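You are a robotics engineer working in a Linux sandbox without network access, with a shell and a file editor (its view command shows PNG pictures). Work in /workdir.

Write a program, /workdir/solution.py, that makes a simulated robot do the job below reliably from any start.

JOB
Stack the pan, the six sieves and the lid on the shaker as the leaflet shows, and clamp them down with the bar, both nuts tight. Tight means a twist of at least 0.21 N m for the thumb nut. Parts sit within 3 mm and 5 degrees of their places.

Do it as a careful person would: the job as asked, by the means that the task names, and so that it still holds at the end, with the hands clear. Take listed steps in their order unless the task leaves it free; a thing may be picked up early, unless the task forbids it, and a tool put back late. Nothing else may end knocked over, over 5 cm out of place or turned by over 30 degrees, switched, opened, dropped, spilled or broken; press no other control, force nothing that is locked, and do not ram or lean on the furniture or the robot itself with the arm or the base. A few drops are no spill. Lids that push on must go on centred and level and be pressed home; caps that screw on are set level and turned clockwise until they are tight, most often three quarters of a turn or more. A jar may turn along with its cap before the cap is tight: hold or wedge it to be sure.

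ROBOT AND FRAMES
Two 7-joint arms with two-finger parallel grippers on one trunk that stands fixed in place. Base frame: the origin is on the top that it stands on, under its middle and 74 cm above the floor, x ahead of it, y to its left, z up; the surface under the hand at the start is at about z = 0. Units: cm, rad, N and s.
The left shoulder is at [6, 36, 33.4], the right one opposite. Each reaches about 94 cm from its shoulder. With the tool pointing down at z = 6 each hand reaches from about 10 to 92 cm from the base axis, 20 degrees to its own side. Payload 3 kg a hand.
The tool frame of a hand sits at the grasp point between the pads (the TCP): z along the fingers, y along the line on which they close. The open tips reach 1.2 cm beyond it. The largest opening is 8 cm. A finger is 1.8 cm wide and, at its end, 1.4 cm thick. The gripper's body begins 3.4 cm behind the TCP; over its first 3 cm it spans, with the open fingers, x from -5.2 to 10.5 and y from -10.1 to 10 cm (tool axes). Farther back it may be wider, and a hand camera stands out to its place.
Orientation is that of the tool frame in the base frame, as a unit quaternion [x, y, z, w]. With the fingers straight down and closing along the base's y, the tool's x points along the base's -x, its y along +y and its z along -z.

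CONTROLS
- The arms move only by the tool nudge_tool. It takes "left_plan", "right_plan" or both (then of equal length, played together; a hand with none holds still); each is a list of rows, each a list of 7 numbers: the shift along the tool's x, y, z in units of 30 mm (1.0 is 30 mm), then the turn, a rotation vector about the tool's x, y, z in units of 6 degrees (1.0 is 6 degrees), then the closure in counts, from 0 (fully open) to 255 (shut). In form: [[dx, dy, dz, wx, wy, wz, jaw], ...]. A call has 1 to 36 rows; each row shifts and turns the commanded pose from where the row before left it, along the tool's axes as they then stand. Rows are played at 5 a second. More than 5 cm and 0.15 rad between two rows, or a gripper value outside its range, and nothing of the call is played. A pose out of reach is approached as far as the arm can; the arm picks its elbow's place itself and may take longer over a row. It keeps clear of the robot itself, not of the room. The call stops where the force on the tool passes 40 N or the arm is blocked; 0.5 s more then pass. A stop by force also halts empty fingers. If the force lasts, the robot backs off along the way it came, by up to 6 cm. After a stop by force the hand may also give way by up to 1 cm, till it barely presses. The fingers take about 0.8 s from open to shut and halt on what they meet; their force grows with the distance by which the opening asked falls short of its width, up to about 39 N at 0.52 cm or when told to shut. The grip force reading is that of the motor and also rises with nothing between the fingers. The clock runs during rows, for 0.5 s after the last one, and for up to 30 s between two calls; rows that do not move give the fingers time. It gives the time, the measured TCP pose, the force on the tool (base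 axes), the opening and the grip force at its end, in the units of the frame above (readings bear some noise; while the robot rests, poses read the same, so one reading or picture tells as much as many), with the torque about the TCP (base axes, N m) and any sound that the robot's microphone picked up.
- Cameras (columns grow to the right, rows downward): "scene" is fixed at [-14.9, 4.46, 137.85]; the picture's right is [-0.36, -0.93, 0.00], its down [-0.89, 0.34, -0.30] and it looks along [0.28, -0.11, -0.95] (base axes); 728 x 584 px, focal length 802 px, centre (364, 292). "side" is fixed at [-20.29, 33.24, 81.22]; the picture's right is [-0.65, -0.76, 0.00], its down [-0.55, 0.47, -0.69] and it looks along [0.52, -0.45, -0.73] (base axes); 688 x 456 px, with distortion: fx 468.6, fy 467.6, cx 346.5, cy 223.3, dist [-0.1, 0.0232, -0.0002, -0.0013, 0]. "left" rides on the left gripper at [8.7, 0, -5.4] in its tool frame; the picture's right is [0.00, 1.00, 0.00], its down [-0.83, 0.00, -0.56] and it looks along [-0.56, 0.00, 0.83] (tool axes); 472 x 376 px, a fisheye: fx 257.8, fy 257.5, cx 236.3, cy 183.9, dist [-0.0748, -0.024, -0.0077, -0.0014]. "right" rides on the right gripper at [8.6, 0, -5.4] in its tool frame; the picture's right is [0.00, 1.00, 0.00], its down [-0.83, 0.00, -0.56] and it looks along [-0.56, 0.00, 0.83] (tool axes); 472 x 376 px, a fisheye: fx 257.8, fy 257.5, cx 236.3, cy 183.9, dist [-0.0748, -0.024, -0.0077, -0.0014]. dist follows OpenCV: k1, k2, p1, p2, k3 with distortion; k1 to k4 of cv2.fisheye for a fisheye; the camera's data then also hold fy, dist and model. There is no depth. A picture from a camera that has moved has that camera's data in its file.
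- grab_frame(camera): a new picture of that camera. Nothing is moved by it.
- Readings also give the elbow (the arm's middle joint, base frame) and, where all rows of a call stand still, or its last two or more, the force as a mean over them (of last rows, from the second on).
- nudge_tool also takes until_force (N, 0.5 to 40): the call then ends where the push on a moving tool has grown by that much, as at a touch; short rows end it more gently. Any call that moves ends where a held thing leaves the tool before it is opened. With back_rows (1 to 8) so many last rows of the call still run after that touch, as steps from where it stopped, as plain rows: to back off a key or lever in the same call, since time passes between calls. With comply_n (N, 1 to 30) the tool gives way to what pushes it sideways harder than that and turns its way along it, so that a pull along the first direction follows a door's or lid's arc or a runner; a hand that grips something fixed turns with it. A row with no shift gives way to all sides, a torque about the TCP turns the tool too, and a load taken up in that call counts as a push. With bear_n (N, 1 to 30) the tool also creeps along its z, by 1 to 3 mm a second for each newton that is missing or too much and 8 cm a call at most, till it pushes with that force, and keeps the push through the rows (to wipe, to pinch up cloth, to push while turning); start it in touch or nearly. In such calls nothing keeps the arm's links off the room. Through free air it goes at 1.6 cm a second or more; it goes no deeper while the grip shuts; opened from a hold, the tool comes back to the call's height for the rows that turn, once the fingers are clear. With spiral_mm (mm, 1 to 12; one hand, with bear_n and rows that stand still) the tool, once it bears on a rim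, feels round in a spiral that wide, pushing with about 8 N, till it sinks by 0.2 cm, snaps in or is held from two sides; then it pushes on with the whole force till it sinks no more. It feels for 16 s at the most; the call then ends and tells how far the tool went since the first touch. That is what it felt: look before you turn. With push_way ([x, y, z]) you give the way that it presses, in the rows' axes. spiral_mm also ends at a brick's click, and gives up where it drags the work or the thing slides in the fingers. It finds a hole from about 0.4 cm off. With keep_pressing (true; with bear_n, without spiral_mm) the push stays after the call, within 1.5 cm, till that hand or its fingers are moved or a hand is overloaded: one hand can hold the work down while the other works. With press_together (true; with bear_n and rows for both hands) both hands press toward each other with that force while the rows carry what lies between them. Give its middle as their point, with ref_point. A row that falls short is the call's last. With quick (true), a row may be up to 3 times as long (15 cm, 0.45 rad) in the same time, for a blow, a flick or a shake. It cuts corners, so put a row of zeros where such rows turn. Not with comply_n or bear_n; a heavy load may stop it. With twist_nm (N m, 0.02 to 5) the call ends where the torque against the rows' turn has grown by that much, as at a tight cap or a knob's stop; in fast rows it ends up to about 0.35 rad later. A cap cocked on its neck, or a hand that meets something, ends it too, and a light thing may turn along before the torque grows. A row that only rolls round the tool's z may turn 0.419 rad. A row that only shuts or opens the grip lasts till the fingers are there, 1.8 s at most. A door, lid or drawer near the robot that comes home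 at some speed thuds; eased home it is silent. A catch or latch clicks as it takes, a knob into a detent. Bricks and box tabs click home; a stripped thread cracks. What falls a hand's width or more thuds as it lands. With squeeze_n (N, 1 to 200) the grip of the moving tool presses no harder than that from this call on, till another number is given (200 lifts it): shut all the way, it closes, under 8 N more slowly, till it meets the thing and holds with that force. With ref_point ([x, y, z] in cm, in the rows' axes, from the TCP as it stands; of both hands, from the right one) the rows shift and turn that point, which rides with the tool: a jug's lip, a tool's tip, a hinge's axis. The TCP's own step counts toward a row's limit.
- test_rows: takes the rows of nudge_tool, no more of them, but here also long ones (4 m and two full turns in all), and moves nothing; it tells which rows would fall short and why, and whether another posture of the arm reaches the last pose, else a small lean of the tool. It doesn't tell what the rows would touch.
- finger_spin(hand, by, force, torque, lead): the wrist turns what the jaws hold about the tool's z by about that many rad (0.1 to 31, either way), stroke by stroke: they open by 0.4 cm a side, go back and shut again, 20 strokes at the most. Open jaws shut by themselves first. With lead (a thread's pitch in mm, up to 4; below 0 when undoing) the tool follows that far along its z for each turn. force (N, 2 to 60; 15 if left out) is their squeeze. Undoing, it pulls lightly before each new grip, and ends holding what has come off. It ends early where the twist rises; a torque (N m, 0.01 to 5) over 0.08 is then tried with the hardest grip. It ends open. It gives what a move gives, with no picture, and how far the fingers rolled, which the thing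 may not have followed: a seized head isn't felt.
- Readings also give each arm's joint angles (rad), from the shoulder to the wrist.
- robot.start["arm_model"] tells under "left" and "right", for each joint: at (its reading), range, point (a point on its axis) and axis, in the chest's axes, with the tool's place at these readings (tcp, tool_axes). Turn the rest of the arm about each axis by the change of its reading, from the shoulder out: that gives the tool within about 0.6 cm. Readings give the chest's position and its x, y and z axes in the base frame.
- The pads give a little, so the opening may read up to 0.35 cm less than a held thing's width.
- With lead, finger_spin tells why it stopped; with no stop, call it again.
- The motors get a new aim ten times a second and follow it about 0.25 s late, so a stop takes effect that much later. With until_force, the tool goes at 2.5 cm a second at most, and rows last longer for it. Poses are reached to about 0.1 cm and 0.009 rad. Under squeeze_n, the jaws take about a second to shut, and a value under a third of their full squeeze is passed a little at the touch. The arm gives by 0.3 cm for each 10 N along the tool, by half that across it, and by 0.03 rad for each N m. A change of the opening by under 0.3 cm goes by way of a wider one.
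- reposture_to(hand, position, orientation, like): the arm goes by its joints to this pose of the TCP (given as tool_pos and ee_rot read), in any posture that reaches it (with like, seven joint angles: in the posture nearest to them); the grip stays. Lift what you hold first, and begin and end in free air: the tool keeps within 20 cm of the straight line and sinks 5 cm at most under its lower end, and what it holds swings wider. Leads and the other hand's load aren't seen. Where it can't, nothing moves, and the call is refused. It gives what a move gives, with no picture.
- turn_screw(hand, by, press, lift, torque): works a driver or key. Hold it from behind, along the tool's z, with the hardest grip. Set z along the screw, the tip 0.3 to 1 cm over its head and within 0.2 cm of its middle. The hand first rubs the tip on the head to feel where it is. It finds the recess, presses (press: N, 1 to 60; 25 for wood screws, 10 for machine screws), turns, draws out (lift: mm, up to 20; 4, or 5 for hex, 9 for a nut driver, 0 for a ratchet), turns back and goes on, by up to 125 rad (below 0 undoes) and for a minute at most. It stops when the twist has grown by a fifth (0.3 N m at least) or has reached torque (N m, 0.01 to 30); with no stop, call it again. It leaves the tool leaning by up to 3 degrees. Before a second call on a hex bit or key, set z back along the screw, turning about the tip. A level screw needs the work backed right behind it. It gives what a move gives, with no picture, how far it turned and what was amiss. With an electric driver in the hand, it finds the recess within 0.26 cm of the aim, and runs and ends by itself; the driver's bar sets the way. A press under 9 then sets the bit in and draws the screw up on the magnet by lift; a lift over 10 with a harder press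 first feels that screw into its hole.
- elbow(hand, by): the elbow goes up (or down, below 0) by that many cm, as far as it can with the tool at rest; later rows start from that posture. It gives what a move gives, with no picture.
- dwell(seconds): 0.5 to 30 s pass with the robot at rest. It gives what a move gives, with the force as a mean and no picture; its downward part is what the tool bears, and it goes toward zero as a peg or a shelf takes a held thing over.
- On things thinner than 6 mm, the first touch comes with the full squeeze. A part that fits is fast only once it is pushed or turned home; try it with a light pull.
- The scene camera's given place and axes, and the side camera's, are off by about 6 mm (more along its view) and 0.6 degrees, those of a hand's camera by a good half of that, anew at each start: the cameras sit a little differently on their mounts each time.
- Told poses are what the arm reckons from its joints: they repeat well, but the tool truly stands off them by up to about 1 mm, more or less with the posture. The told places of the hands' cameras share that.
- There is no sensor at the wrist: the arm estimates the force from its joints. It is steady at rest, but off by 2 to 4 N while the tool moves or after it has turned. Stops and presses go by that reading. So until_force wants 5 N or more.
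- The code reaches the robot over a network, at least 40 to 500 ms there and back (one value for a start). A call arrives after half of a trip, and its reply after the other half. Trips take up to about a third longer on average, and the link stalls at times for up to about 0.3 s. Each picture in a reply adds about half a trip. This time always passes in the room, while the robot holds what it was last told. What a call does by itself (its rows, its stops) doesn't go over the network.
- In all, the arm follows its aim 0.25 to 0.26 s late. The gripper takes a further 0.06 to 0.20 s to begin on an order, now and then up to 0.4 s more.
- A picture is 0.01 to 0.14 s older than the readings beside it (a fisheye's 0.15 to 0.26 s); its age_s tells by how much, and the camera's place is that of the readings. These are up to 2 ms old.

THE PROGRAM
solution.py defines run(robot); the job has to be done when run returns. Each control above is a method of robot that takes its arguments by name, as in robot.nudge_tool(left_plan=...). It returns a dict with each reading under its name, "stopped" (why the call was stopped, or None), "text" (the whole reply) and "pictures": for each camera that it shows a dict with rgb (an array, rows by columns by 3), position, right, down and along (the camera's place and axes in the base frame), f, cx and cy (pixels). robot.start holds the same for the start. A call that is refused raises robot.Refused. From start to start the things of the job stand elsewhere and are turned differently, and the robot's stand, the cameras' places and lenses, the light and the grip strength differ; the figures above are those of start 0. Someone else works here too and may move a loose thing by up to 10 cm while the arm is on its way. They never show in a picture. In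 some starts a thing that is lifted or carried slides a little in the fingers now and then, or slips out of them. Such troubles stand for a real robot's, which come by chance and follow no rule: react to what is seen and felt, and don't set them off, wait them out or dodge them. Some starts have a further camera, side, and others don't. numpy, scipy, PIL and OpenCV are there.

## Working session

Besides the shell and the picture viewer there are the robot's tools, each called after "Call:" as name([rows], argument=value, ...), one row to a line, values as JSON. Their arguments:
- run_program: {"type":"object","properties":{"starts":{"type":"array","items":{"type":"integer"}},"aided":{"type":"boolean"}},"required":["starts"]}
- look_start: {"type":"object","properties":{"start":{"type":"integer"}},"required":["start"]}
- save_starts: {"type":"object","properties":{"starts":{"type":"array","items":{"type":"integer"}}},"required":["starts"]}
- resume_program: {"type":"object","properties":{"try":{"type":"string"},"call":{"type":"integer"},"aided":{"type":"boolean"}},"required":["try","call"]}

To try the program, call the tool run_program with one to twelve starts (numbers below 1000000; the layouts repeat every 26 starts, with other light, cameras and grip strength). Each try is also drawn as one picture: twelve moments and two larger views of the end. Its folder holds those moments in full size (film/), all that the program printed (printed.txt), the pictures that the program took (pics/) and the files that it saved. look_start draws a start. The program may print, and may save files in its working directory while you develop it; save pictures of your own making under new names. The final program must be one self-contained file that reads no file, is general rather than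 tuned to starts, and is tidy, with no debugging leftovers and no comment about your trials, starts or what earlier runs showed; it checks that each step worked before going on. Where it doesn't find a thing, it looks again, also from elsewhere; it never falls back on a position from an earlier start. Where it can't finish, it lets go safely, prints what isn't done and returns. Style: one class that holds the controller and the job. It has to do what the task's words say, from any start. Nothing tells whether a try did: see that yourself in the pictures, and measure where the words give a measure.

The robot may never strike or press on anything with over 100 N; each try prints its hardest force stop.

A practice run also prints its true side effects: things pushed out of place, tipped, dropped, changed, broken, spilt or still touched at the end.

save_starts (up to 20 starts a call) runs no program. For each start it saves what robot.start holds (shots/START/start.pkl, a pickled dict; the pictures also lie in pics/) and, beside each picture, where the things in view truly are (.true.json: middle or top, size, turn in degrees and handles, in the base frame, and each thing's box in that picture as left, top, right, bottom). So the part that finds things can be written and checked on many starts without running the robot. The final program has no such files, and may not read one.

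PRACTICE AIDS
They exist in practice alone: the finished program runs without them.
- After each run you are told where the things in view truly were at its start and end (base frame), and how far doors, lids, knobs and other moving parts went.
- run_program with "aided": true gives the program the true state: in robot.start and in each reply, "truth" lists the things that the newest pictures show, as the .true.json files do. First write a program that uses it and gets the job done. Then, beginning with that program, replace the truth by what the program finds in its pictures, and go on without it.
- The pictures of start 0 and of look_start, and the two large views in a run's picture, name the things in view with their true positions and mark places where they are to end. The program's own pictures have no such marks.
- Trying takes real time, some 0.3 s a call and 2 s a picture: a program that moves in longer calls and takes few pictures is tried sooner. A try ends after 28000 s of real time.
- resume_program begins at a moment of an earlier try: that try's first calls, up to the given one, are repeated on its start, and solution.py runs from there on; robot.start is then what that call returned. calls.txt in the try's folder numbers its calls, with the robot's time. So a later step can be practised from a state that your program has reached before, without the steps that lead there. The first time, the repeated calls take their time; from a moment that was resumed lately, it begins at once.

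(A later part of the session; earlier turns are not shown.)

```bash
cd /workdir; grep -n 'lid\|SHAKER\|\[2[4-7]\.[0-9]* *-\?[0-3]\.' runs/049_start152/moves.txt | grep -v repos | cut -c1-420 | head -30; echo; awk '$1+0>=318 {p=1} p' runs/049_start152/moves.txt | grep -v '^[0-9]* repos' | cut -c1-170 | head -90
```

```text
6:   note + ['lid[26.5  0.3]', '?[34.9 45.8]', '?[18.5 61. ]', '?[31.4 12.2]', '?[46.7  4.1]', '?[10.1 61.5]', '?[11.2 47.8]', '?[16.  20.9]', 'tin[ 60.8 -13.8]', 'nut[39.4 32.5]', 'nut[37.2 25.5]', 'bar[44.6 66.1]', 'rest[38.8 58. ]'] - []
43:   note + ['lid[26.3  0.9]', '?[34.6 46.5]', '?[18.2 61.7]', '?[31.2 12.8]', '?[46.3  4.8]', '?[ 9.9 62.2]', '?[10.9 48.5]', '?[15.7 21.7]', 'tin[ 60.5 -13. ]', 'nut[39.2 33.2]', 'nut[36.9 26.2]', 'bar[44.3 66.8]', 'rest[38.5 58.5]'] - []
54:SHAKER None {'left': array([26.  , 31.46, -0.  ]), 'right': array([26.02, 31.52, -0.01])} {'left': array([ 0.05,  0.06, -0.41,  0.  ,  0.  ,  0.  ]), 'right': array([-0.16,  0.25, -0.07,  0.  ,  0.  , -0.  ]), 'scene': array([ 0.65,  0.3 , -0.05,  0.  ,  0.  ,  0.  ])} ['lid[25.7  1.1]', 'purple[34.7 46.2]', 'yellow[18.9 61.8]', 'pan[30.8 13.1]', 'red[46.   4.1]', 'blue[10.7 62.5]', 'orange[11.5 48.7]', '?[15.5 21
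76:LOAD match 0.45 slid [0. 0. 0.] [0. 0. 0.] 
103:LOAD match 0.56 slid [0. 0. 0.] [0. 0. 0.] 
135:LOAD match 0.54 slid [0. 0. 0.] [0. 0. 0.] 
172:LOAD match 0.61 slid [0. 0. 0.] [0. 0. 0.] 
198:LOAD match 0.55 slid [0. 0. 0.] [0. 0. 0.] 
233:LOAD match 0.62 slid [0. 0. 0.] [0. 0. 0.] 
262:LOAD match 0.48 slid [0. 0. 0.] [0. 0. 0.] 
288:LOAD match 0.61 slid [0. 0. 0.] [0. 0. 0.] 
324:LOAD match 0.66 slid [-0.09  0.   -0.13] [-0.   -0.11 -0.  ] 
350:LOAD match 0.56 slid [0. 0. 0.] [0. 0. 0.] 
445:LOAD match 0.6 slid [0. 0. 0.] [0. 0. 0.] 
471:LOAD match 0.61 slid [0. 0. 0.] [0. 0. 0.] 
506:LOAD match 0.64 slid [0. 0. 0.] [0. 0. 0.] 

318 nudge r [25.95, 31.6, 26.76] w 5.79 F [2.1, 0.5, -1.0] t640 dt1.3  
319 PIC 69 right seat
LOAD match 0.64 slid [0. 0. 0.] [0. 0. 0.] 
AIM red [25.99 31.52 17.7 ] [-0.03 -0.    0.  ]
320 nudge r [25.86, 31.6, 21.13] w 5.79 F [1.1, -0.8, -0.8] t642 dt1.6  
321 nudge r [25.93, 31.65, 21.04] w 5.79 F [0.8, -0.9, -1.6] t643 dt0.9  
322 nudge r [25.94, 31.58, 19.78] w 5.79 F [0.2, 0.8, 1.1] t646 dt3.4 stopped in row 14 (right hand): the force on the tool changed by as much as was asked; the 
TOUCH True [-0.   -0.01 -0.01]
323 nudge r [25.94, 31.57, 19.77] w 7.1 F [0.3, 0.9, -0.1] t648 dt1.1  
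324 nudge r [25.97, 31.61, 26.82] w 7.1 F [-0.3, -0.7, -0.8] t649 dt1.7  
325 nudge r [25.97, 31.61, 26.79] w 7.1 F [-0.5, -0.5, -0.4] t650 dt1.0  
326 PIC 70 right inspect_seat
INSPECT red 0.25 (array([ 0.02, -0.02, -0.02]), 'tilt', np.float64(0.8), 'match', 0.72) 
327 nudge r [25.91, 31.6, 31.02] w 7.1 F [-0.4, 0.9, -0.3] t652 dt1.5  
330 PIC 71 scene searches
   note + [] - []
331 PIC 72 left searches
   note + [] - []
332 PIC 73 right searches
   note + [] - []
REACH look_at ('right', array([18.87, 10.16, 30.  ]), 'lean', None, None, array([0., 0., 0.]), np.float64(4.1)) cpu 0.1
335 PIC 74 right look_at
   note + [] - []
REACH look_at ('right', array([32.28,  5.57, 30.  ]), 'lean', None, None, array([0., 0., 0.]), np.float64(3.7)) cpu 0.2
337 PIC 75 right look_at
   note + [] - []
REACH look_at ('right', array([37.15, 10.16, 30.  ]), 'lean', None, None, array([0., 0., 0.]), np.float64(3.8)) cpu 0.2
339 PIC 76 right look_at
   note + [] - []
REACH look_at ('right', array([28.07, 34.85, 30.  ]), 'lean', None, None, array([0., 0., 0.]), np.float64(4.7)) cpu 0.2
341 PIC 77 right look_at
   note + [] - []
REACH look_at ('right', array([32.28, 35.57, 30.  ]), 'lean', None, None, array([0., 0., 0.]), np.float64(4.1)) cpu 0.1
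343 PIC 78 right look_at
   note + [] - []
REACH look_at ('left', array([41.74, 35.57, 30.  ]), 'lean', None, None, array([0., 0., 0.]), np.float64(4.3)) cpu 0.1
348 PIC 79 left look_at
   note + [] - []
REACH look_at ('right', array([18.87, -2.3 , 30.  ]), 'lean', None, None, array([0., 0., 0.]), np.float64(4.3)) cpu 0.2
352 PIC 80 right look_at
   note + [] - []
REACH look_at ('right', array([ 36.87, -14.84,  30.  ]), 'lean', None, None, array([0., 0., 0.]), np.float64(3.8)) cpu 0.2
354 PIC 81 right look_at
   note + [] - []
REACH look_at ('right', array([ 37.15, -14.84,  30.  ]), 'lean', None, None, array([0., 0., 0.]), np.float64(3.7)) cpu 0.1
356 PIC 82 right look_at
   note + [] - []
REACH look_at ('left', array([18.87, 65.16, 30.  ]), 'lean', None, None, array([0., 0., 0.]), np.float64(4.9)) cpu 0.2
360 PIC 83 left look_at
   note + [] - []
REACH look_at ('left', array([32.28, 60.57, 30.  ]), 'lean', None, None, array([0., 0., 0.]), np.float64(4.2)) cpu 0.1
362 PIC 84 left look_at
   note + [] - []
REACH look_at ('left', array([41.74, 60.57, 30.  ]), 'lean', None, None, array([0., 0., 0.]), np.float64(4.2)) cpu 0.1
364 PIC 85 left look_at
   note + [] - []
!! clock 741 calls 365 pics 86 cpu 174
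```

View /workdir/runs/049_start152/film.png

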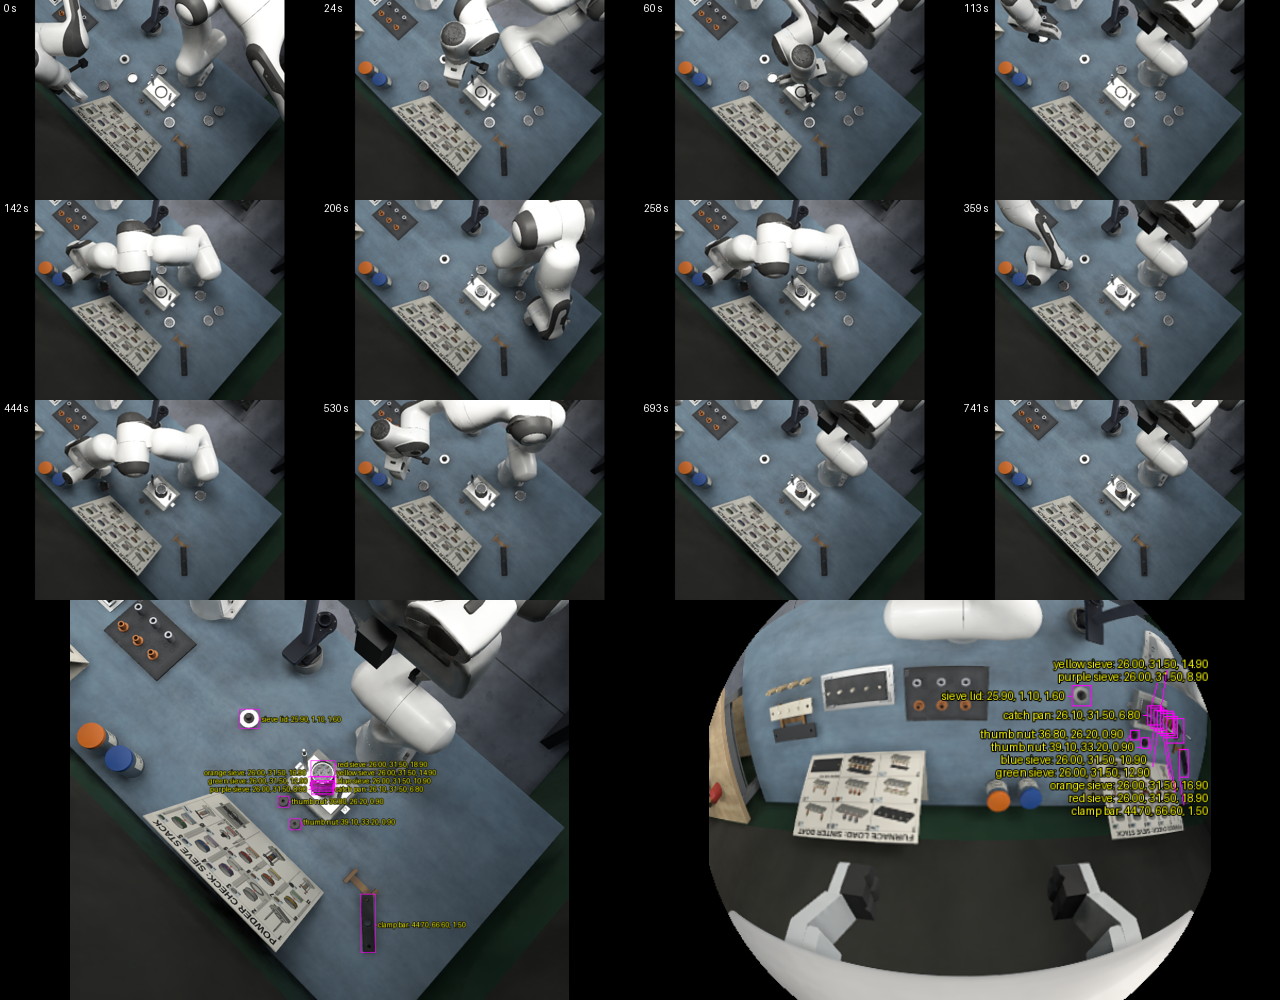

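```bash
cd /workdir; ls; wc -l src/*; cat mk.sh; cp -r src src_bak4; cat src/o_look.py
```

```text
dev
mk.sh
mont.py
pics
runs
shots
solution.py
src
src_bak1
src_bak2
src_bak3
start0
truth.py
v
  189 src/a_arm.py
  163 src/b_things.py
  116 src/c_see.py
  241 src/d_fit.py
  152 src/e_spot.py
  224 src/m_ctl.py
  121 src/n_plan.py
  178 src/o_look.py
  335 src/p_job.py
 1719 total
#!/bin/bash
cd /workdir; cat src/[a-y]_*.py > solution.py
for f in "$@"; do cat dev/$f.py >> solution.py; done
python -c "import ast;ast.parse(open('/workdir/solution.py').read())"

    # ------------------------------------------------------------ looking

    def picture(self, camera):
        """A new view from a camera, with the solids that may block it."""
        view = remounted(as_view(self.robot.grab_frame(camera=camera)["pictures"][camera]), self.mounts[camera])
        view["arms"] = [solid((6, y, 0), (0, 0, 12), 8.0) for y in (36, -36)]
        for hand in HANDS:
            centres, radii, _ = arm_balls(hand, self.joints(hand), self.tool_balls(hand))
            view["arms"] += [solid(centre, rounding=radius) for centre, radius in zip(centres, radii)]
        return view

    def look(self, camera):
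        view = self.picture(camera)
        self.note(view)
        return view

    def note(self, view):
        """Brings the list of things up to date with a view."""
        screens = view["arms"] + self.obstacles(loose=False)
        by_hand = view["model"] == "fisheye"

        def blur(at):
            return np.linalg.norm(at - view["origin"]) ** 2 / (100 * view["origin"][2]) if by_hand else 0.6

        def shows(at):
            return (at[0] > -3 and blur(at) < 1.3 and sight_room(view, at, screens) > 0
                    and distance(at * [1, 1, 0], self.fixtures) > 0.8)

        unseen = list(self.things)
        for found in spot_things(view, shows):
            thing = next((old for old in unseen if same_thing(old, found)), None)
            if thing is None:
                thing = dict(found, votes={}, blur=np.inf, sightings=0, reads=0, misses=0)
                self.things.append(thing)
            unseen = [old for old in unseen if old is not thing]
            doubt = blur(found["at"])
            if doubt < 1.3 * thing["blur"] or np.linalg.norm((found["at"] - thing["at"])[:2]) > 2 * doubt + 0.5:
                thing.update(shape=found["shape"], at=found["at"], axes=same_way(found["axes"], thing["axes"]), blur=doubt)
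            thing["sightings"] += 1 + by_hand
            name_thing(thing, *(band_vote(view, found) if found["shape"] in ("sieve", "pan") and by_hand else (None, 0.0)))
        for thing in unseen:
            radius = min(SHAPES[thing["shape"]]["radius"], 5)
            rim = thing["at"] + (radius + 1) * rot_z(np.arange(6.0))[:, :, 0]
            if (by_hand and thing["shape"] in EDGES and blur(thing["at"]) < 0.55 and in_picture(view, rim).all()
                    and sight_room(view, thing["at"] + 1.5 * UP, screens) > radius + 0.5
                    and fit_level(view, thing, 0.45, 0.15)["match"] < 0.5):
                self.forget(thing)

    def knows(self, thing):
        return any(other is thing for other in self.things)

    def forget(self, thing):
        self.things = [other for other in self.things if other is not thing]

    def ring_views(self):
        """Views that may show the shaker: the scene camera's, then those of the hands as they sweep the bench from on high."""
        for hand in HANDS:
            self.park(hand)
        yield self.picture("scene")
        for swing, hand in product((0.0, 0.5, -0.5), HANDS):
            if self.travel(hand, PARKED + swing * np.eye(7)[0]):
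                yield self.picture(hand)
            self.park(hand)

    def locate_shaker(self):
        """Finds the shaker and the leaflet, measures the shaker with both hands, and notes what lies about."""
        for view in self.ring_views():
            contrast, ring = find_ring(view)
            if contrast < 0.3:
                continue
            self.shaker, self.things = np.r_[ring, 0.0], []
            foot, _ = find_leaflet(view, self.shaker)
            self.set_fixtures(foot)
            self.note(view)
            views = [seen for hand in HANDS for seen in self.calibrate_hand(hand, foot)]
            if self.shaker_for:
                break
        else:
            raise Stuck("the shaker was not found")
        shift, self.things = np.r_[self.shaker[:2] - ring, 0], []
        self.set_fixtures(foot + shift)
        if view["model"] != "fisheye":
            self.mounts["scene"][:3] = shift @ view["axes"]
            self.note(remounted(view, self.mounts["scene"]))
        for view in views:
            self.note(view)

    def set_fixtures(self, leaflet):
        self.fixtures = (pole_solids() + shaker_solids(self.shaker) + room_solids(self.shaker)
                         + [leaflet_solid(leaflet[:2], leaflet[2])])

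    def calibrate_hand(self, hand, leaflet):
        """Looks at the shaker from all sides and then from between its rods; returns the views, put right."""
        views, start, doubt = [], self.shaker, 0.2 if self.shaker_for else 1.5
        self.working = hand
        for yaw in range(0, 360, 90):
            if self.reach(self.view_ways(np.r_[self.shaker[:2], RING_TOP], (32, 40), [hand], (yaw, yaw - 30, yaw + 30))):
                views.append(self.picture(hand))
        place, mount, matched = calibrate(views, start, doubt)
        if matched >= 2 or (matched and self.shaker_for):
            if not self.shaker_for:
                self.shaker = place
                self.set_fixtures(leaflet)
            self.shaker_for[hand] = place
            way = self.reach(chain(*(self.seat_ways(hand, "pan", held_as("pan", lean)) for lean in (0, -np.pi / 4))))
            if way:
                self.opening[hand] = 7.0
                for height in (12, 4.5):
                    self.slide(hand, way["point"] + height * UP)
                    views.append(self.picture(hand))
                self.slide(hand, way["point"] + way["back"])
                self.shaker_for[hand], mount, _ = calibrate(views, start, doubt)
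            self.mounts[hand] = mount
        return [remounted(view, self.mounts[hand]) for view in views]

    def look_at(self, target, heights, yaws=range(0, 360, 30)):
        way = self.reach(self.view_ways(target, heights, HANDS, yaws))
        return way and self.look(way["hand"])

    def searches(self):
        """Looks from ever more places, pausing after each."""
        yield
        yield from self.read_bands()
        for hand in HANDS:
            self.park(hand)
        for camera in ("scene", *HANDS):
            self.look(camera)
        yield
        yield from self.read_bands()
        for y, x in product((-15, 15, -40, 40), (-18, 0, 22)):
            self.look_at(np.r_[self.shaker[:2] + (x, y), 0], (30, 40))
            yield
            yield from self.read_bands()

    def read_bands(self):
        """Looks closely at each sieve or pan that has no name yet, pausing after each look."""
        for thing, sides in product(list(self.things), ((0, 360), (0, 180), (180, 360))):
            if thing["name"] is None and thing["reads"] < 5 and self.knows(thing):
                thing["reads"] += 1
                self.look_at(thing["at"], (13, 18, 26, 36), range(*sides, 30))
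                yield

    def overviews(self, site):
        for hand in HANDS:
            self.park(hand)
        yield self.look("scene")
        yield self.look_at(site * [1, 1, 0], (30, 40))

    def find_fallen(self, name, site):
        """Looks for a part that fell at a site; returns it if it doesn't stand upright on the bench."""
        shape, known = shape_of(name), [dict(thing) for thing in self.things]
        taken = [np.r_[self.shaker[:2], RING_TOP]] + [thing["at"] + 2 * UP for thing in known]
        heights, enough = ((20, 26, 32), 0.56) if shape == "bar" else ((13, 18, 26), 0.39)
        fixed = self.obstacles(loose=False) + [solid(ball[:3], rounding=ball[3]) for ball in FOOT_BALLS]
        for high in filter(None, self.overviews(site)):
            for centre in [centre for centre in spot_fallen(high, shape, site, taken) if centre[0] > -3][:4]:
                taken.append(centre)
                close = [self.look_at(centre, heights, range(yaw, yaw + 120, 30)) for yaw in (0, 120, 240)]
                close = [view for view in close if view]
                if len(close) < 2:
                    continue
                fit = fit_fallen_bar(close, centre) if shape == "bar" else fit_fallen([high, *close], shape, centre)
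                if not stands(fit) and fit["match"] > enough and distance(middle_of(fit), fixed) > 0.4:
                    self.things = known
                    return dict(fit, name=name, fallen=True)
                was, now = (any(thing["name"] in (name, None) and same_thing(thing, fit) for thing in things)
                            for things in (known, self.things))
                if now and not was:
                    return None
        return None

    def find(self, name):
        for _ in self.searches():
            found = [thing for thing in self.things if thing["name"] == name and thing["misses"] < 9]
            if found:
                return max(found, key=lambda thing: min(thing["sightings"], 6) - 2 * thing["misses"])
        raise Stuck(f"the {name} was not found within reach")
```

```bash
cd /workdir; cat src/e_spot.py src/b_things.py
```

```text
# ---------------------------------------------------------------- spotting things on the bench

# The tints of the sieves' bands, as red against green and blue against green: the direction in degrees, and the strength.
TINTS = dict(zip(SIEVES, ((52, 0.4), (117, 0.32), (-133, 0.45), (-64, 0.7), (-24, 0.8), (-2, 0.8))))
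YAWS = np.radians(np.arange(0, 180, 6))


def chroma(colours):
    """Red and blue against green, as shares of the brightness that calm down in the dark."""
    return (colours[..., ::2] - colours[..., 1:2]) / (colours.mean(-1, keepdims=True) + 10)


def tints(view, points):
    """The chroma of the picture at these points, with the bench, which is the bluest thing about, taken for grey."""
    spots = at_height(MAP[::6, ::6].reshape(-1, 2), 0.0)
    spots = spots[in_picture(view, spots)]
    spots = spots[np.argsort(np.linalg.norm(spots - points.reshape(-1, 3).mean(0), axis=1))[:700]]
    colours = sample(view["rgb"], project(view, spots))
    blueness = chroma(colours) @ [-1, 1]
    bench = np.median(colours[blueness >= np.median(blueness)], 0) + 1
    return chroma(sample(view["rgb"], project(view, points)) * bench.mean() / bench)


def band_vote(view, thing):
    """The name that the wall of a sieve or the pan shows, and a weight up to 1 for how tall and strong it shows."""
    eye = view["origin"] - thing["at"]
    wall = thing["at"] + 2.92 * rot_z(np.arctan2(eye[1], eye[0]) + np.linspace(-0.8, 0.8, 15))[:, :, 0]
    wall = wall + np.multiply.outer([[0.75], [1.15], [1.45], [1.75], [2.13]], UP)
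    tall = min(np.linalg.norm(project(view, wall[0, 7]) - project(view, wall[-1, 7])), 10) / 12
    if tall < 0.25 or np.hypot(*eye[:2]) < 6 or not in_picture(view, wall).all():
        return None, 0.0
    red, blue = np.median(tints(view, wall[1:-1]), (0, 1))
    strength = np.hypot(red, blue)
    if strength > 0.2:
        name = max(TINTS, key=lambda name: np.cos(np.arctan2(blue, red) - np.radians(TINTS[name][0])))
        return name, tall * min(strength / TINTS[name][1], 1) ** 2
    return ("pan", tall ** 1.5) if strength < 0.07 else (None, 0.0)


def edge_field(view, height):
    """For each cell of the map at that height, the doubled direction of the edge there, as long as the edge is clear."""
    pixels = project(view, at_height(MAP, height))
    blur = 0.3 * CELL * view["focal"][0] / max(view["origin"][2], 10)
    yy, xy, xx = np.moveaxis(edge_tensor(sample(cv2.GaussianBlur(view["plain"], (0, 0), blur), pixels)), 2, 0)
    weight = cv2.erode(sample(view["usable"], pixels), None) / (xx + yy + FAINT ** 2)
    return (xx - yy) * weight, 2 * xy * weight


def contour_score(field, size, yaw=0.0):
    """For each cell, how much of a circle (size is its radius) or rectangle (its half sides) round it shows as edges."""
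    x, y = kernel_grid(np.max(size) + 1)
    if np.ndim(size):
        along, across = np.moveaxis(abs(np.dstack([x, y]) @ rot_z(yaw)[:2, :2]) - size, 2, 0)
        weight, normal = np.exp(-(np.maximum(along, across) / 0.45) ** 2), yaw + np.pi / 2 * (across > along)
    else:
        weight, normal = np.exp(-((np.hypot(x, y) - size) / 0.25) ** 2), np.arctan2(y, x)
    return sum(cv2.filter2D(part, -1, weight * wave(2 * normal) / weight.sum()) for part, wave in zip(field, (np.cos, np.sin)))


def peaks(score, enough):
    """The cells where a score is high enough and higher than round about, the highest first."""
    cells = np.argwhere((score == cv2.dilate(score, np.ones((15, 15)))) & (score > enough))
    return sorted(map(tuple, cells), key=lambda cell: -score[cell])


def rest_scores(view):
    """For each yaw and cell, how much of the bar's rest, two blocks and a web, shows brown there."""
    points = at_height(MAP, 1.0)
    brown = (np.minimum(*np.moveaxis(tints(view, points) * [1, -1], 2, 0)) > 0.23) & in_picture(view, points)
    places = [abs(np.dstack(kernel_grid(5.5)) @ rot_z(yaw)[:2, :2]) for yaw in YAWS]
    shapes = [(place[..., 0] < 4.6) & (place[..., 1] < np.where(place[..., 0] > 3.4, 2.5, 1.0)) for place in places]
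    return [mean_over(brown.astype(np.float32), shape) for shape in shapes]


def spot_things(view, shows):
    """The things that a picture shows on the bench; shows tells whether a point of the bench is in sight."""
    low, discs = edge_field(view, 1.2), ("sieve", "pan", "lid")
    scores = [(discs, 2.45, 0.52, [contour_score(edge_field(view, 2.45), 2.85)]),
              (discs, 1.2, 0.54, [contour_score(low, 2.9)]),
              (("tin",), 9.0, 0.75, [contour_score(edge_field(view, 9.0), 3.72)]),
              (("nut",), 1.2, 0.62, [contour_score(low, 1.48)]),
              (("bar",), 1.2, 0.48, [contour_score(low, BAR_HALF[:2], yaw) for yaw in YAWS]),
              (("rest",), 1.0, 0.35, rest_scores(view))]
    found = []
    for shapes, height, enough, by_yaw in scores:
        score = np.max(by_yaw, 0)
        for i, j in peaks(score, enough):
            at = np.r_[MAP[i, j], 0]
            if not shows(at + 1.5 * UP):
                continue
            thing = dict(shape=shapes[0], at=at, axes=rot_z(YAWS[np.argmax([turned[i, j] for turned in by_yaw])]), match=1.0)
            if shapes[0] == "bar":
                thing = fit_bar(view, thing)
            elif shapes[0] in EDGES:
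                thing = max((fit_round(view, shape, at + height * UP) for shape in shapes), key=lambda fit: fit["match"])
            taken = [part for other in found if other["shape"] != "bar" for part in thing_solids(other)]
            if score[i, j] + thing["match"] > enough + 0.6 and distance(thing["at"] + UP, taken) > 0.8:
                found.append(thing)
                if shapes[0] in ("bar", "rest"):
                    break
    return found


def spot_fallen(view, shape, site, taken):
    """The middles of outlines that may be a part that fell at a site, the likeliest first; other things lie at taken."""
    heights, scores = (1.2, 2.5, 4.5), []
    bars = [((BAR_HALF[0], half), yaw) for half in (0.7, 1.2, 1.7) for yaw in YAWS]
    for height in heights:
        field = edge_field(view, height)
        score = np.max([contour_score(field, *contour)
                        for contour in (bars if shape == "bar" else [(0.97 * SHAPES[shape]["radius"], 0.0)])], 0)
        score -= 0.012 * np.linalg.norm(MAP - site[:2], axis=2)
        scores.append(score - sum(0.4 * np.exp(-((MAP - on_sight(view, at, height)[:2]) ** 2).sum(2) / 2) for at in taken))
    return [np.r_[MAP[cell], heights[np.argmax([score[cell] for score in scores])]] for cell in peaks(np.max(scores, 0), 0.2)]


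def find_leaflet(view, shaker):
    """The middle of the leaflet's foot and its yaw, where paper best meets bench, and the contrast there."""
    up, across = np.array([np.sin(LEAFLET_LEAN), 0, np.cos(LEAFLET_LEAN)]), np.array([0, 1.0, 0])
    pairs = [(y * across + 1.2 * up, y * across - [1.2, 0, 0]) for y in np.linspace(-19, 19, 12)]
    pairs += [(s * up + 19.8 * side, s * up + 22.2 * side) for s in np.linspace(2, 16, 6) for side in (across, -across)]
    places = twist_grid(np.eye(3), (8, 0.5), (18, 0.5), (0.14, 0.035)) + [shaker[0] + 21, shaker[1], 0]
    points = at_height(places[:, :2], 0.0)[:, None] + np.reshape(pairs, (-1, 3)) @ np.swapaxes(rot_z(places[:, 2]), 1, 2)
    paper = np.clip(tints(view, points) @ [2.5, -2.5], 0, 1) * (sample(view["plain"], project(view, points))[..., 0] > 50)
    usable = in_picture(view, points)
    contrast = ((paper[:, ::2] - paper[:, 1::2]) * usable[:, ::2] * usable[:, 1::2]).mean(1)
    return places[contrast.argmax()], contrast.max()


def same_thing(known, found):
    apart, limits = np.linalg.norm((known["at"] - found["at"])[:2]), {"bar": 4, "rest": np.inf, "tin": 3}
    if known["shape"] in limits or found["shape"] in limits:
        return known["shape"] == found["shape"] and apart < limits[found["shape"]]
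    return apart < 2.5


def same_way(axes, old):
    """The axes of a thing whose ends look alike, pointing the way that they did before."""
    return axes if axes[:, 0] @ old[:, 0] > 0 else axes @ rot_z(np.pi)


def name_thing(thing, vote, weight):
    """A sieve or the pan gets its name once the votes on its wall are clear; a good new look outweighs old ones."""
    thing["name"] = thing["shape"]
    if thing["shape"] in ("sieve", "pan"):
        votes = thing["votes"] = {name: old * (1 - weight) for name, old in thing["votes"].items()}
        votes[vote] = votes.get(vote, 0) + weight
        name = max(votes, key=votes.get)
        thing["name"] = name if 3 * votes[name] - 2 * sum(votes.values()) > 0.25 else None
        thing["shape"] = "pan" if thing["name"] == "pan" else "sieve"


# ---------------------------------------------------------------- the things

# The shaker: its ring, plate, box and rods (half sizes and heights).
RING_TOP = 5.9
PLATE_HALF, PLATE_TOP = (4.7, 7.7), 5.55
BOX_HALF, BOX_TOP = (7.0, 8.5), 4.5
STUD_SPAN, STUD_TOP = 6.2, 24.0
BAR_HALF = np.array([7.7, 1.6, 0.6])
LEAFLET_LEAN = 0.515
# The tool's height over the shaker before it goes down between the rods, and where one hand passes a part to the other.
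HOVER = 31.0
HANDOVER = np.array([40.0, 0.0, 40.0])

# For each shape: its radius and height, its width where it is gripped, the height of the grip and the opening for it.
SHAPES = {
    "pan": dict(radius=2.95, height=2.7, width=5.9, grip=2.9, opening=7.7),
    "sieve": dict(radius=2.95, height=2.5, width=5.85, grip=2.1, opening=7.7),
    "lid": dict(radius=2.95, height=3.2, width=1.8, grip=2.8, opening=4.5),
    "nut": dict(radius=1.5, height=1.8, width=3.0, grip=1.6, opening=4.2),
    "bar": dict(radius=7.9, height=1.2, width=3.2, grip=1.45, opening=4.4),
    "rest": dict(radius=5.2, height=1.4),
    "tin": dict(radius=3.9, height=9.0),
}
SHAPES.update({"upturned pan": dict(SHAPES["pan"], grip=2.1), "upturned sieve": dict(SHAPES["sieve"], grip=1.9),
               "upturned lid": dict(SHAPES["pan"], height=3.2), "upturned nut": dict(SHAPES["nut"], grip=1.35),
               "bar on edge": dict(SHAPES["bar"], height=3.2, width=1.2, grip=2.6)})
BARS = ("bar", "bar on edge")
UPRIGHT = ("pan", "sieve", "lid", "nut")
OTHER_SIDE = {shape: "upturned " + shape for shape in UPRIGHT}
OTHER_SIDE.update({other: shape for shape, other in OTHER_SIDE.items()})
LEANING_GRIP = {"pan": 2.3, "lid": 3.1, "nut": 1.9}
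SIEVES = ("purple", "blue", "green", "yellow", "orange", "red")
# The height of each part's underside in the finished stack; for a nut, where it meets the top of its rod.
SEAT = dict(zip(("pan",) + SIEVES + ("lid", "bar", "nut"), (5.5, 7.7, 9.7, 11.7, 13.7, 15.7, 17.7, 19.6, 20.95, 22.9)))

# Leans (degrees), shifts along the thing and rolls (degrees) of grips: those that can seat it, and those that can lift it.
ANY_LEAN = (0, -7, 7, -15, 11, 15, -22, 22, -30, 30, -37, -45, -55)
GRIPS = {
    "disc": (((0, -45), (0,), (0,)), (ANY_LEAN, (0,), (0,))),
    "nut": (((0,), (0,), (0,)), (ANY_LEAN, (0,), (0,))),
    "bar": (((0, -15, 15), (0, 2, -2), (0,)), ((0, -15, 15, -30, 30, -45), np.linspace(-6.4, 6.4, 9), (0, -9, 9, -18, 18))),
}
GRIPS["bar on edge"] = GRIPS["bar"]
# The shifts along a flat thing at which the shut fingers may press on it to drag it out of a corner.
DRAGS = {"nut": (0,), "bar": (3.5, -3.5)}
# The lines to try for coming down on a thing (see approaches), and the cost from which a grip counts as awkward.
GRIP_LINES = ((28, 0, 0), (16, 0, 0), (14, 10, 0), (14, -10, 0), (8, 0, 0), (9, 9, 0.4), (9, -9, -0.4),
              (6, 6, 0.2), (6, -6, -0.2), (5, 9, 0.3), (5, -9, -0.3), (5, 0, 0))
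AWKWARD = 7.5

# What is put on the shaker, in order: its name and its offset along the line of the rods.
STEPS = [(name, 0.0) for name in ("pan", *SIEVES, "lid", "bar")] + [("nut", STUD_SPAN), ("nut", -STUD_SPAN)]
# How far over its seat a part is clear of all that it could land on, and the level shifts that feel for the seat.
CLEAR = {"bar": 3.7, "nut": 1.8}
FEELERS = np.r_[np.zeros((1, 3)), 0.2 * rot_z(np.radians([0, 180, 90, 270]))[:, :, 0],
                0.38 * rot_z(np.radians([45, 135, 225, 315]))[:, :, 0]]
SQUEEZE = 30
# A nut's pitch (mm), the least and the most turn that run it down, and the height at which it is home.
NUT_PITCH, NUT_RUN, NUT_OVERRUN, NUT_HOME = 1.25, 25.0, 45.0, 22.1
# The turn of a stroke that tightens a nut, the twists (N m) asked of one stroke after another, and the least that will do.
STROKE, TWISTS, TIGHT = 0.7, (0.5, 0.5, 0.45, 0.4, 0.35, 0.3, 0.25), 0.21


def shape_of(name):
    return "sieve" if name in SIEVES else name


def held_as(shape, lean=0.0, shift=0.0):
    """A load: where a thing is in the tool's frame when the tool grips it leaning and shifted along its x."""
    axes = tool_axes(0.0, lean).T
    height = LEANING_GRIP.get(shape, SHAPES[shape]["grip"]) if lean else SHAPES[shape]["grip"]
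    return dict(shape=shape, at=-axes @ [shift, 0, height], axes=axes, lean=lean, shift=shift)


def tool_for(load, at, axes):
    """The tool's pose that has the load at this pose."""
    tool = axes @ load["axes"].T
    return at - tool @ load["at"], tool


def grip_pose(thing, grip):
    """The tool's pose for a grip on a thing, raised where the fingers would reach below the grip's floor."""
    point, axes = tool_for(grip["load"], thing["at"], thing["axes"] @ rot_z(grip["spin"]) @ rot_vec([grip["roll"], 0, 0]))
    lowest = point[2] - abs(axes[2]) @ (FINGER + [0, grip["opening"] / 2, 0])
    return point + max(grip["floor"] - lowest, 0) * UP, axes


def grip_goal(thing, grip):
    point, axes = grip_pose(thing, grip)
    return dict(grip, point=point, axes=axes)


def takes_hold(thing, goal):
    """Whether the jaws are level enough to come down beside a thing, and deep enough to hold it."""
    height = (goal["point"] - thing["at"]) @ thing["axes"][:, 2]
    return abs(goal["axes"][2, 1]) < 0.35 and height < SHAPES[thing["shape"]]["grip"] + 0.66


def middle_of(thing):
    """A thing's place ("at") is that of the middle of its underside."""
    return thing["at"] + thing["axes"][:, 2] * SHAPES[thing["shape"]]["height"] / 2


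def stands(thing):
    """Whether a thing lies the right way up with all of its rim on the bench."""
    shape, slopes = thing["shape"], abs(thing["axes"][2, :2])
    rise = slopes @ BAR_HALF[:2] if shape == "bar" else SHAPES[shape]["radius"] * np.hypot(*slopes)
    return shape in (*UPRIGHT, "bar") and thing["at"][2] + rise < 0.5


def thing_solids(thing):
    shape, at, axes, middle = SHAPES[thing["shape"]], thing["at"], thing["axes"], middle_of(thing)
    if thing["shape"] in BARS:
        return [solid(middle, (BAR_HALF[0], shape["width"] / 2, shape["height"] / 2), 0.0, axes)]
    if thing["shape"] == "rest":
        blocks = [solid(middle + x * axes[:, 0], (0.8, 2.7, 0.7), 0.0, axes) for x in (4, -4)]
        return blocks + [solid(at, (4, 1, 0.5), 0.0, axes)]
    if thing["shape"] == "tin":
        return [solid(at, (0, 0, shape["height"] - 2), shape["radius"])]
    return [solid(middle - 0.3 * UP, rounding=shape["radius"])]


def load_balls(load):
    """Balls that cover a held thing, whose place is given in the tool's frame."""
    if load["shape"] in BARS:
        return np.array([np.r_[middle_of(load) + x * load["axes"][:, 0], 1.8] for x in np.linspace(-6.3, 6.3, 6)])
    return np.array([np.r_[middle_of(load), SHAPES[load["shape"]]["radius"]]])


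def moves_freely(thing, shift, solids):
    """Whether a thing keeps off the solids as it is shifted, or at least comes no nearer to them than it is."""
    balls = load_balls(thing)
    room = (distance(balls[:, :3] + np.linspace(0, 1, 12)[:, None, None] * shift, solids) - balls[:, 3]).min(1)
    return room.min() > min(room[0], 0.5) - 0.1


def shaker_solids(shaker):
    axes = rot_z(shaker[2])
    rods = [solid(np.r_[shaker[:2], 14] + s * STUD_SPAN * axes[:, 1], (0, 0, STUD_TOP - 14.4), 0.5) for s in (1, -1)]
    return rods + [solid(np.r_[shaker[:2], 0], (*BOX_HALF, BOX_TOP), 0.0, axes),
                   solid(np.r_[shaker[:2], 0], (*PLATE_HALF, PLATE_TOP), 0.0, axes),
                   solid(np.r_[shaker[:2], 0], (1.0, 10.0, 0.8), 0.0, axes)]


def room_solids(shaker):
    """The walls behind and to the left of the bench that the shaker is bolted to, and the next workplace on it."""
    x, y = shaker[:2]
    return [solid((x + 139, 0, 0), (100, 300, 300)), solid((0, y + 158, 0), (300, 100, 300)),
            solid((x + 35, y - 103, 0), (50, 50, 10)), solid((x + 68, y - 125, 0), (50, 50, 28))]


def pole_solids():
    """The robot's camera pole with its foot and clamp."""
    return [solid((0, 0, 1), rounding=5.8), solid((0, 0, 5), rounding=4.0), solid((-2, 0, 9.3), (8.7, 2.4, 0.5), 0.5),
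            solid((-9.5, 0, 60), (0, 0, 50), 2.5, rot_y(-0.149))]


def leaflet_solid(foot, yaw):
    """The leaflet, which leans back from the middle of its foot."""
    axes = rot_z(yaw) @ rot_y(LEAFLET_LEAN)
    return solid(np.r_[foot, 0] + axes @ [10, 0, 15.5], (10, 21.5, 15.5), 0.6, axes)
```

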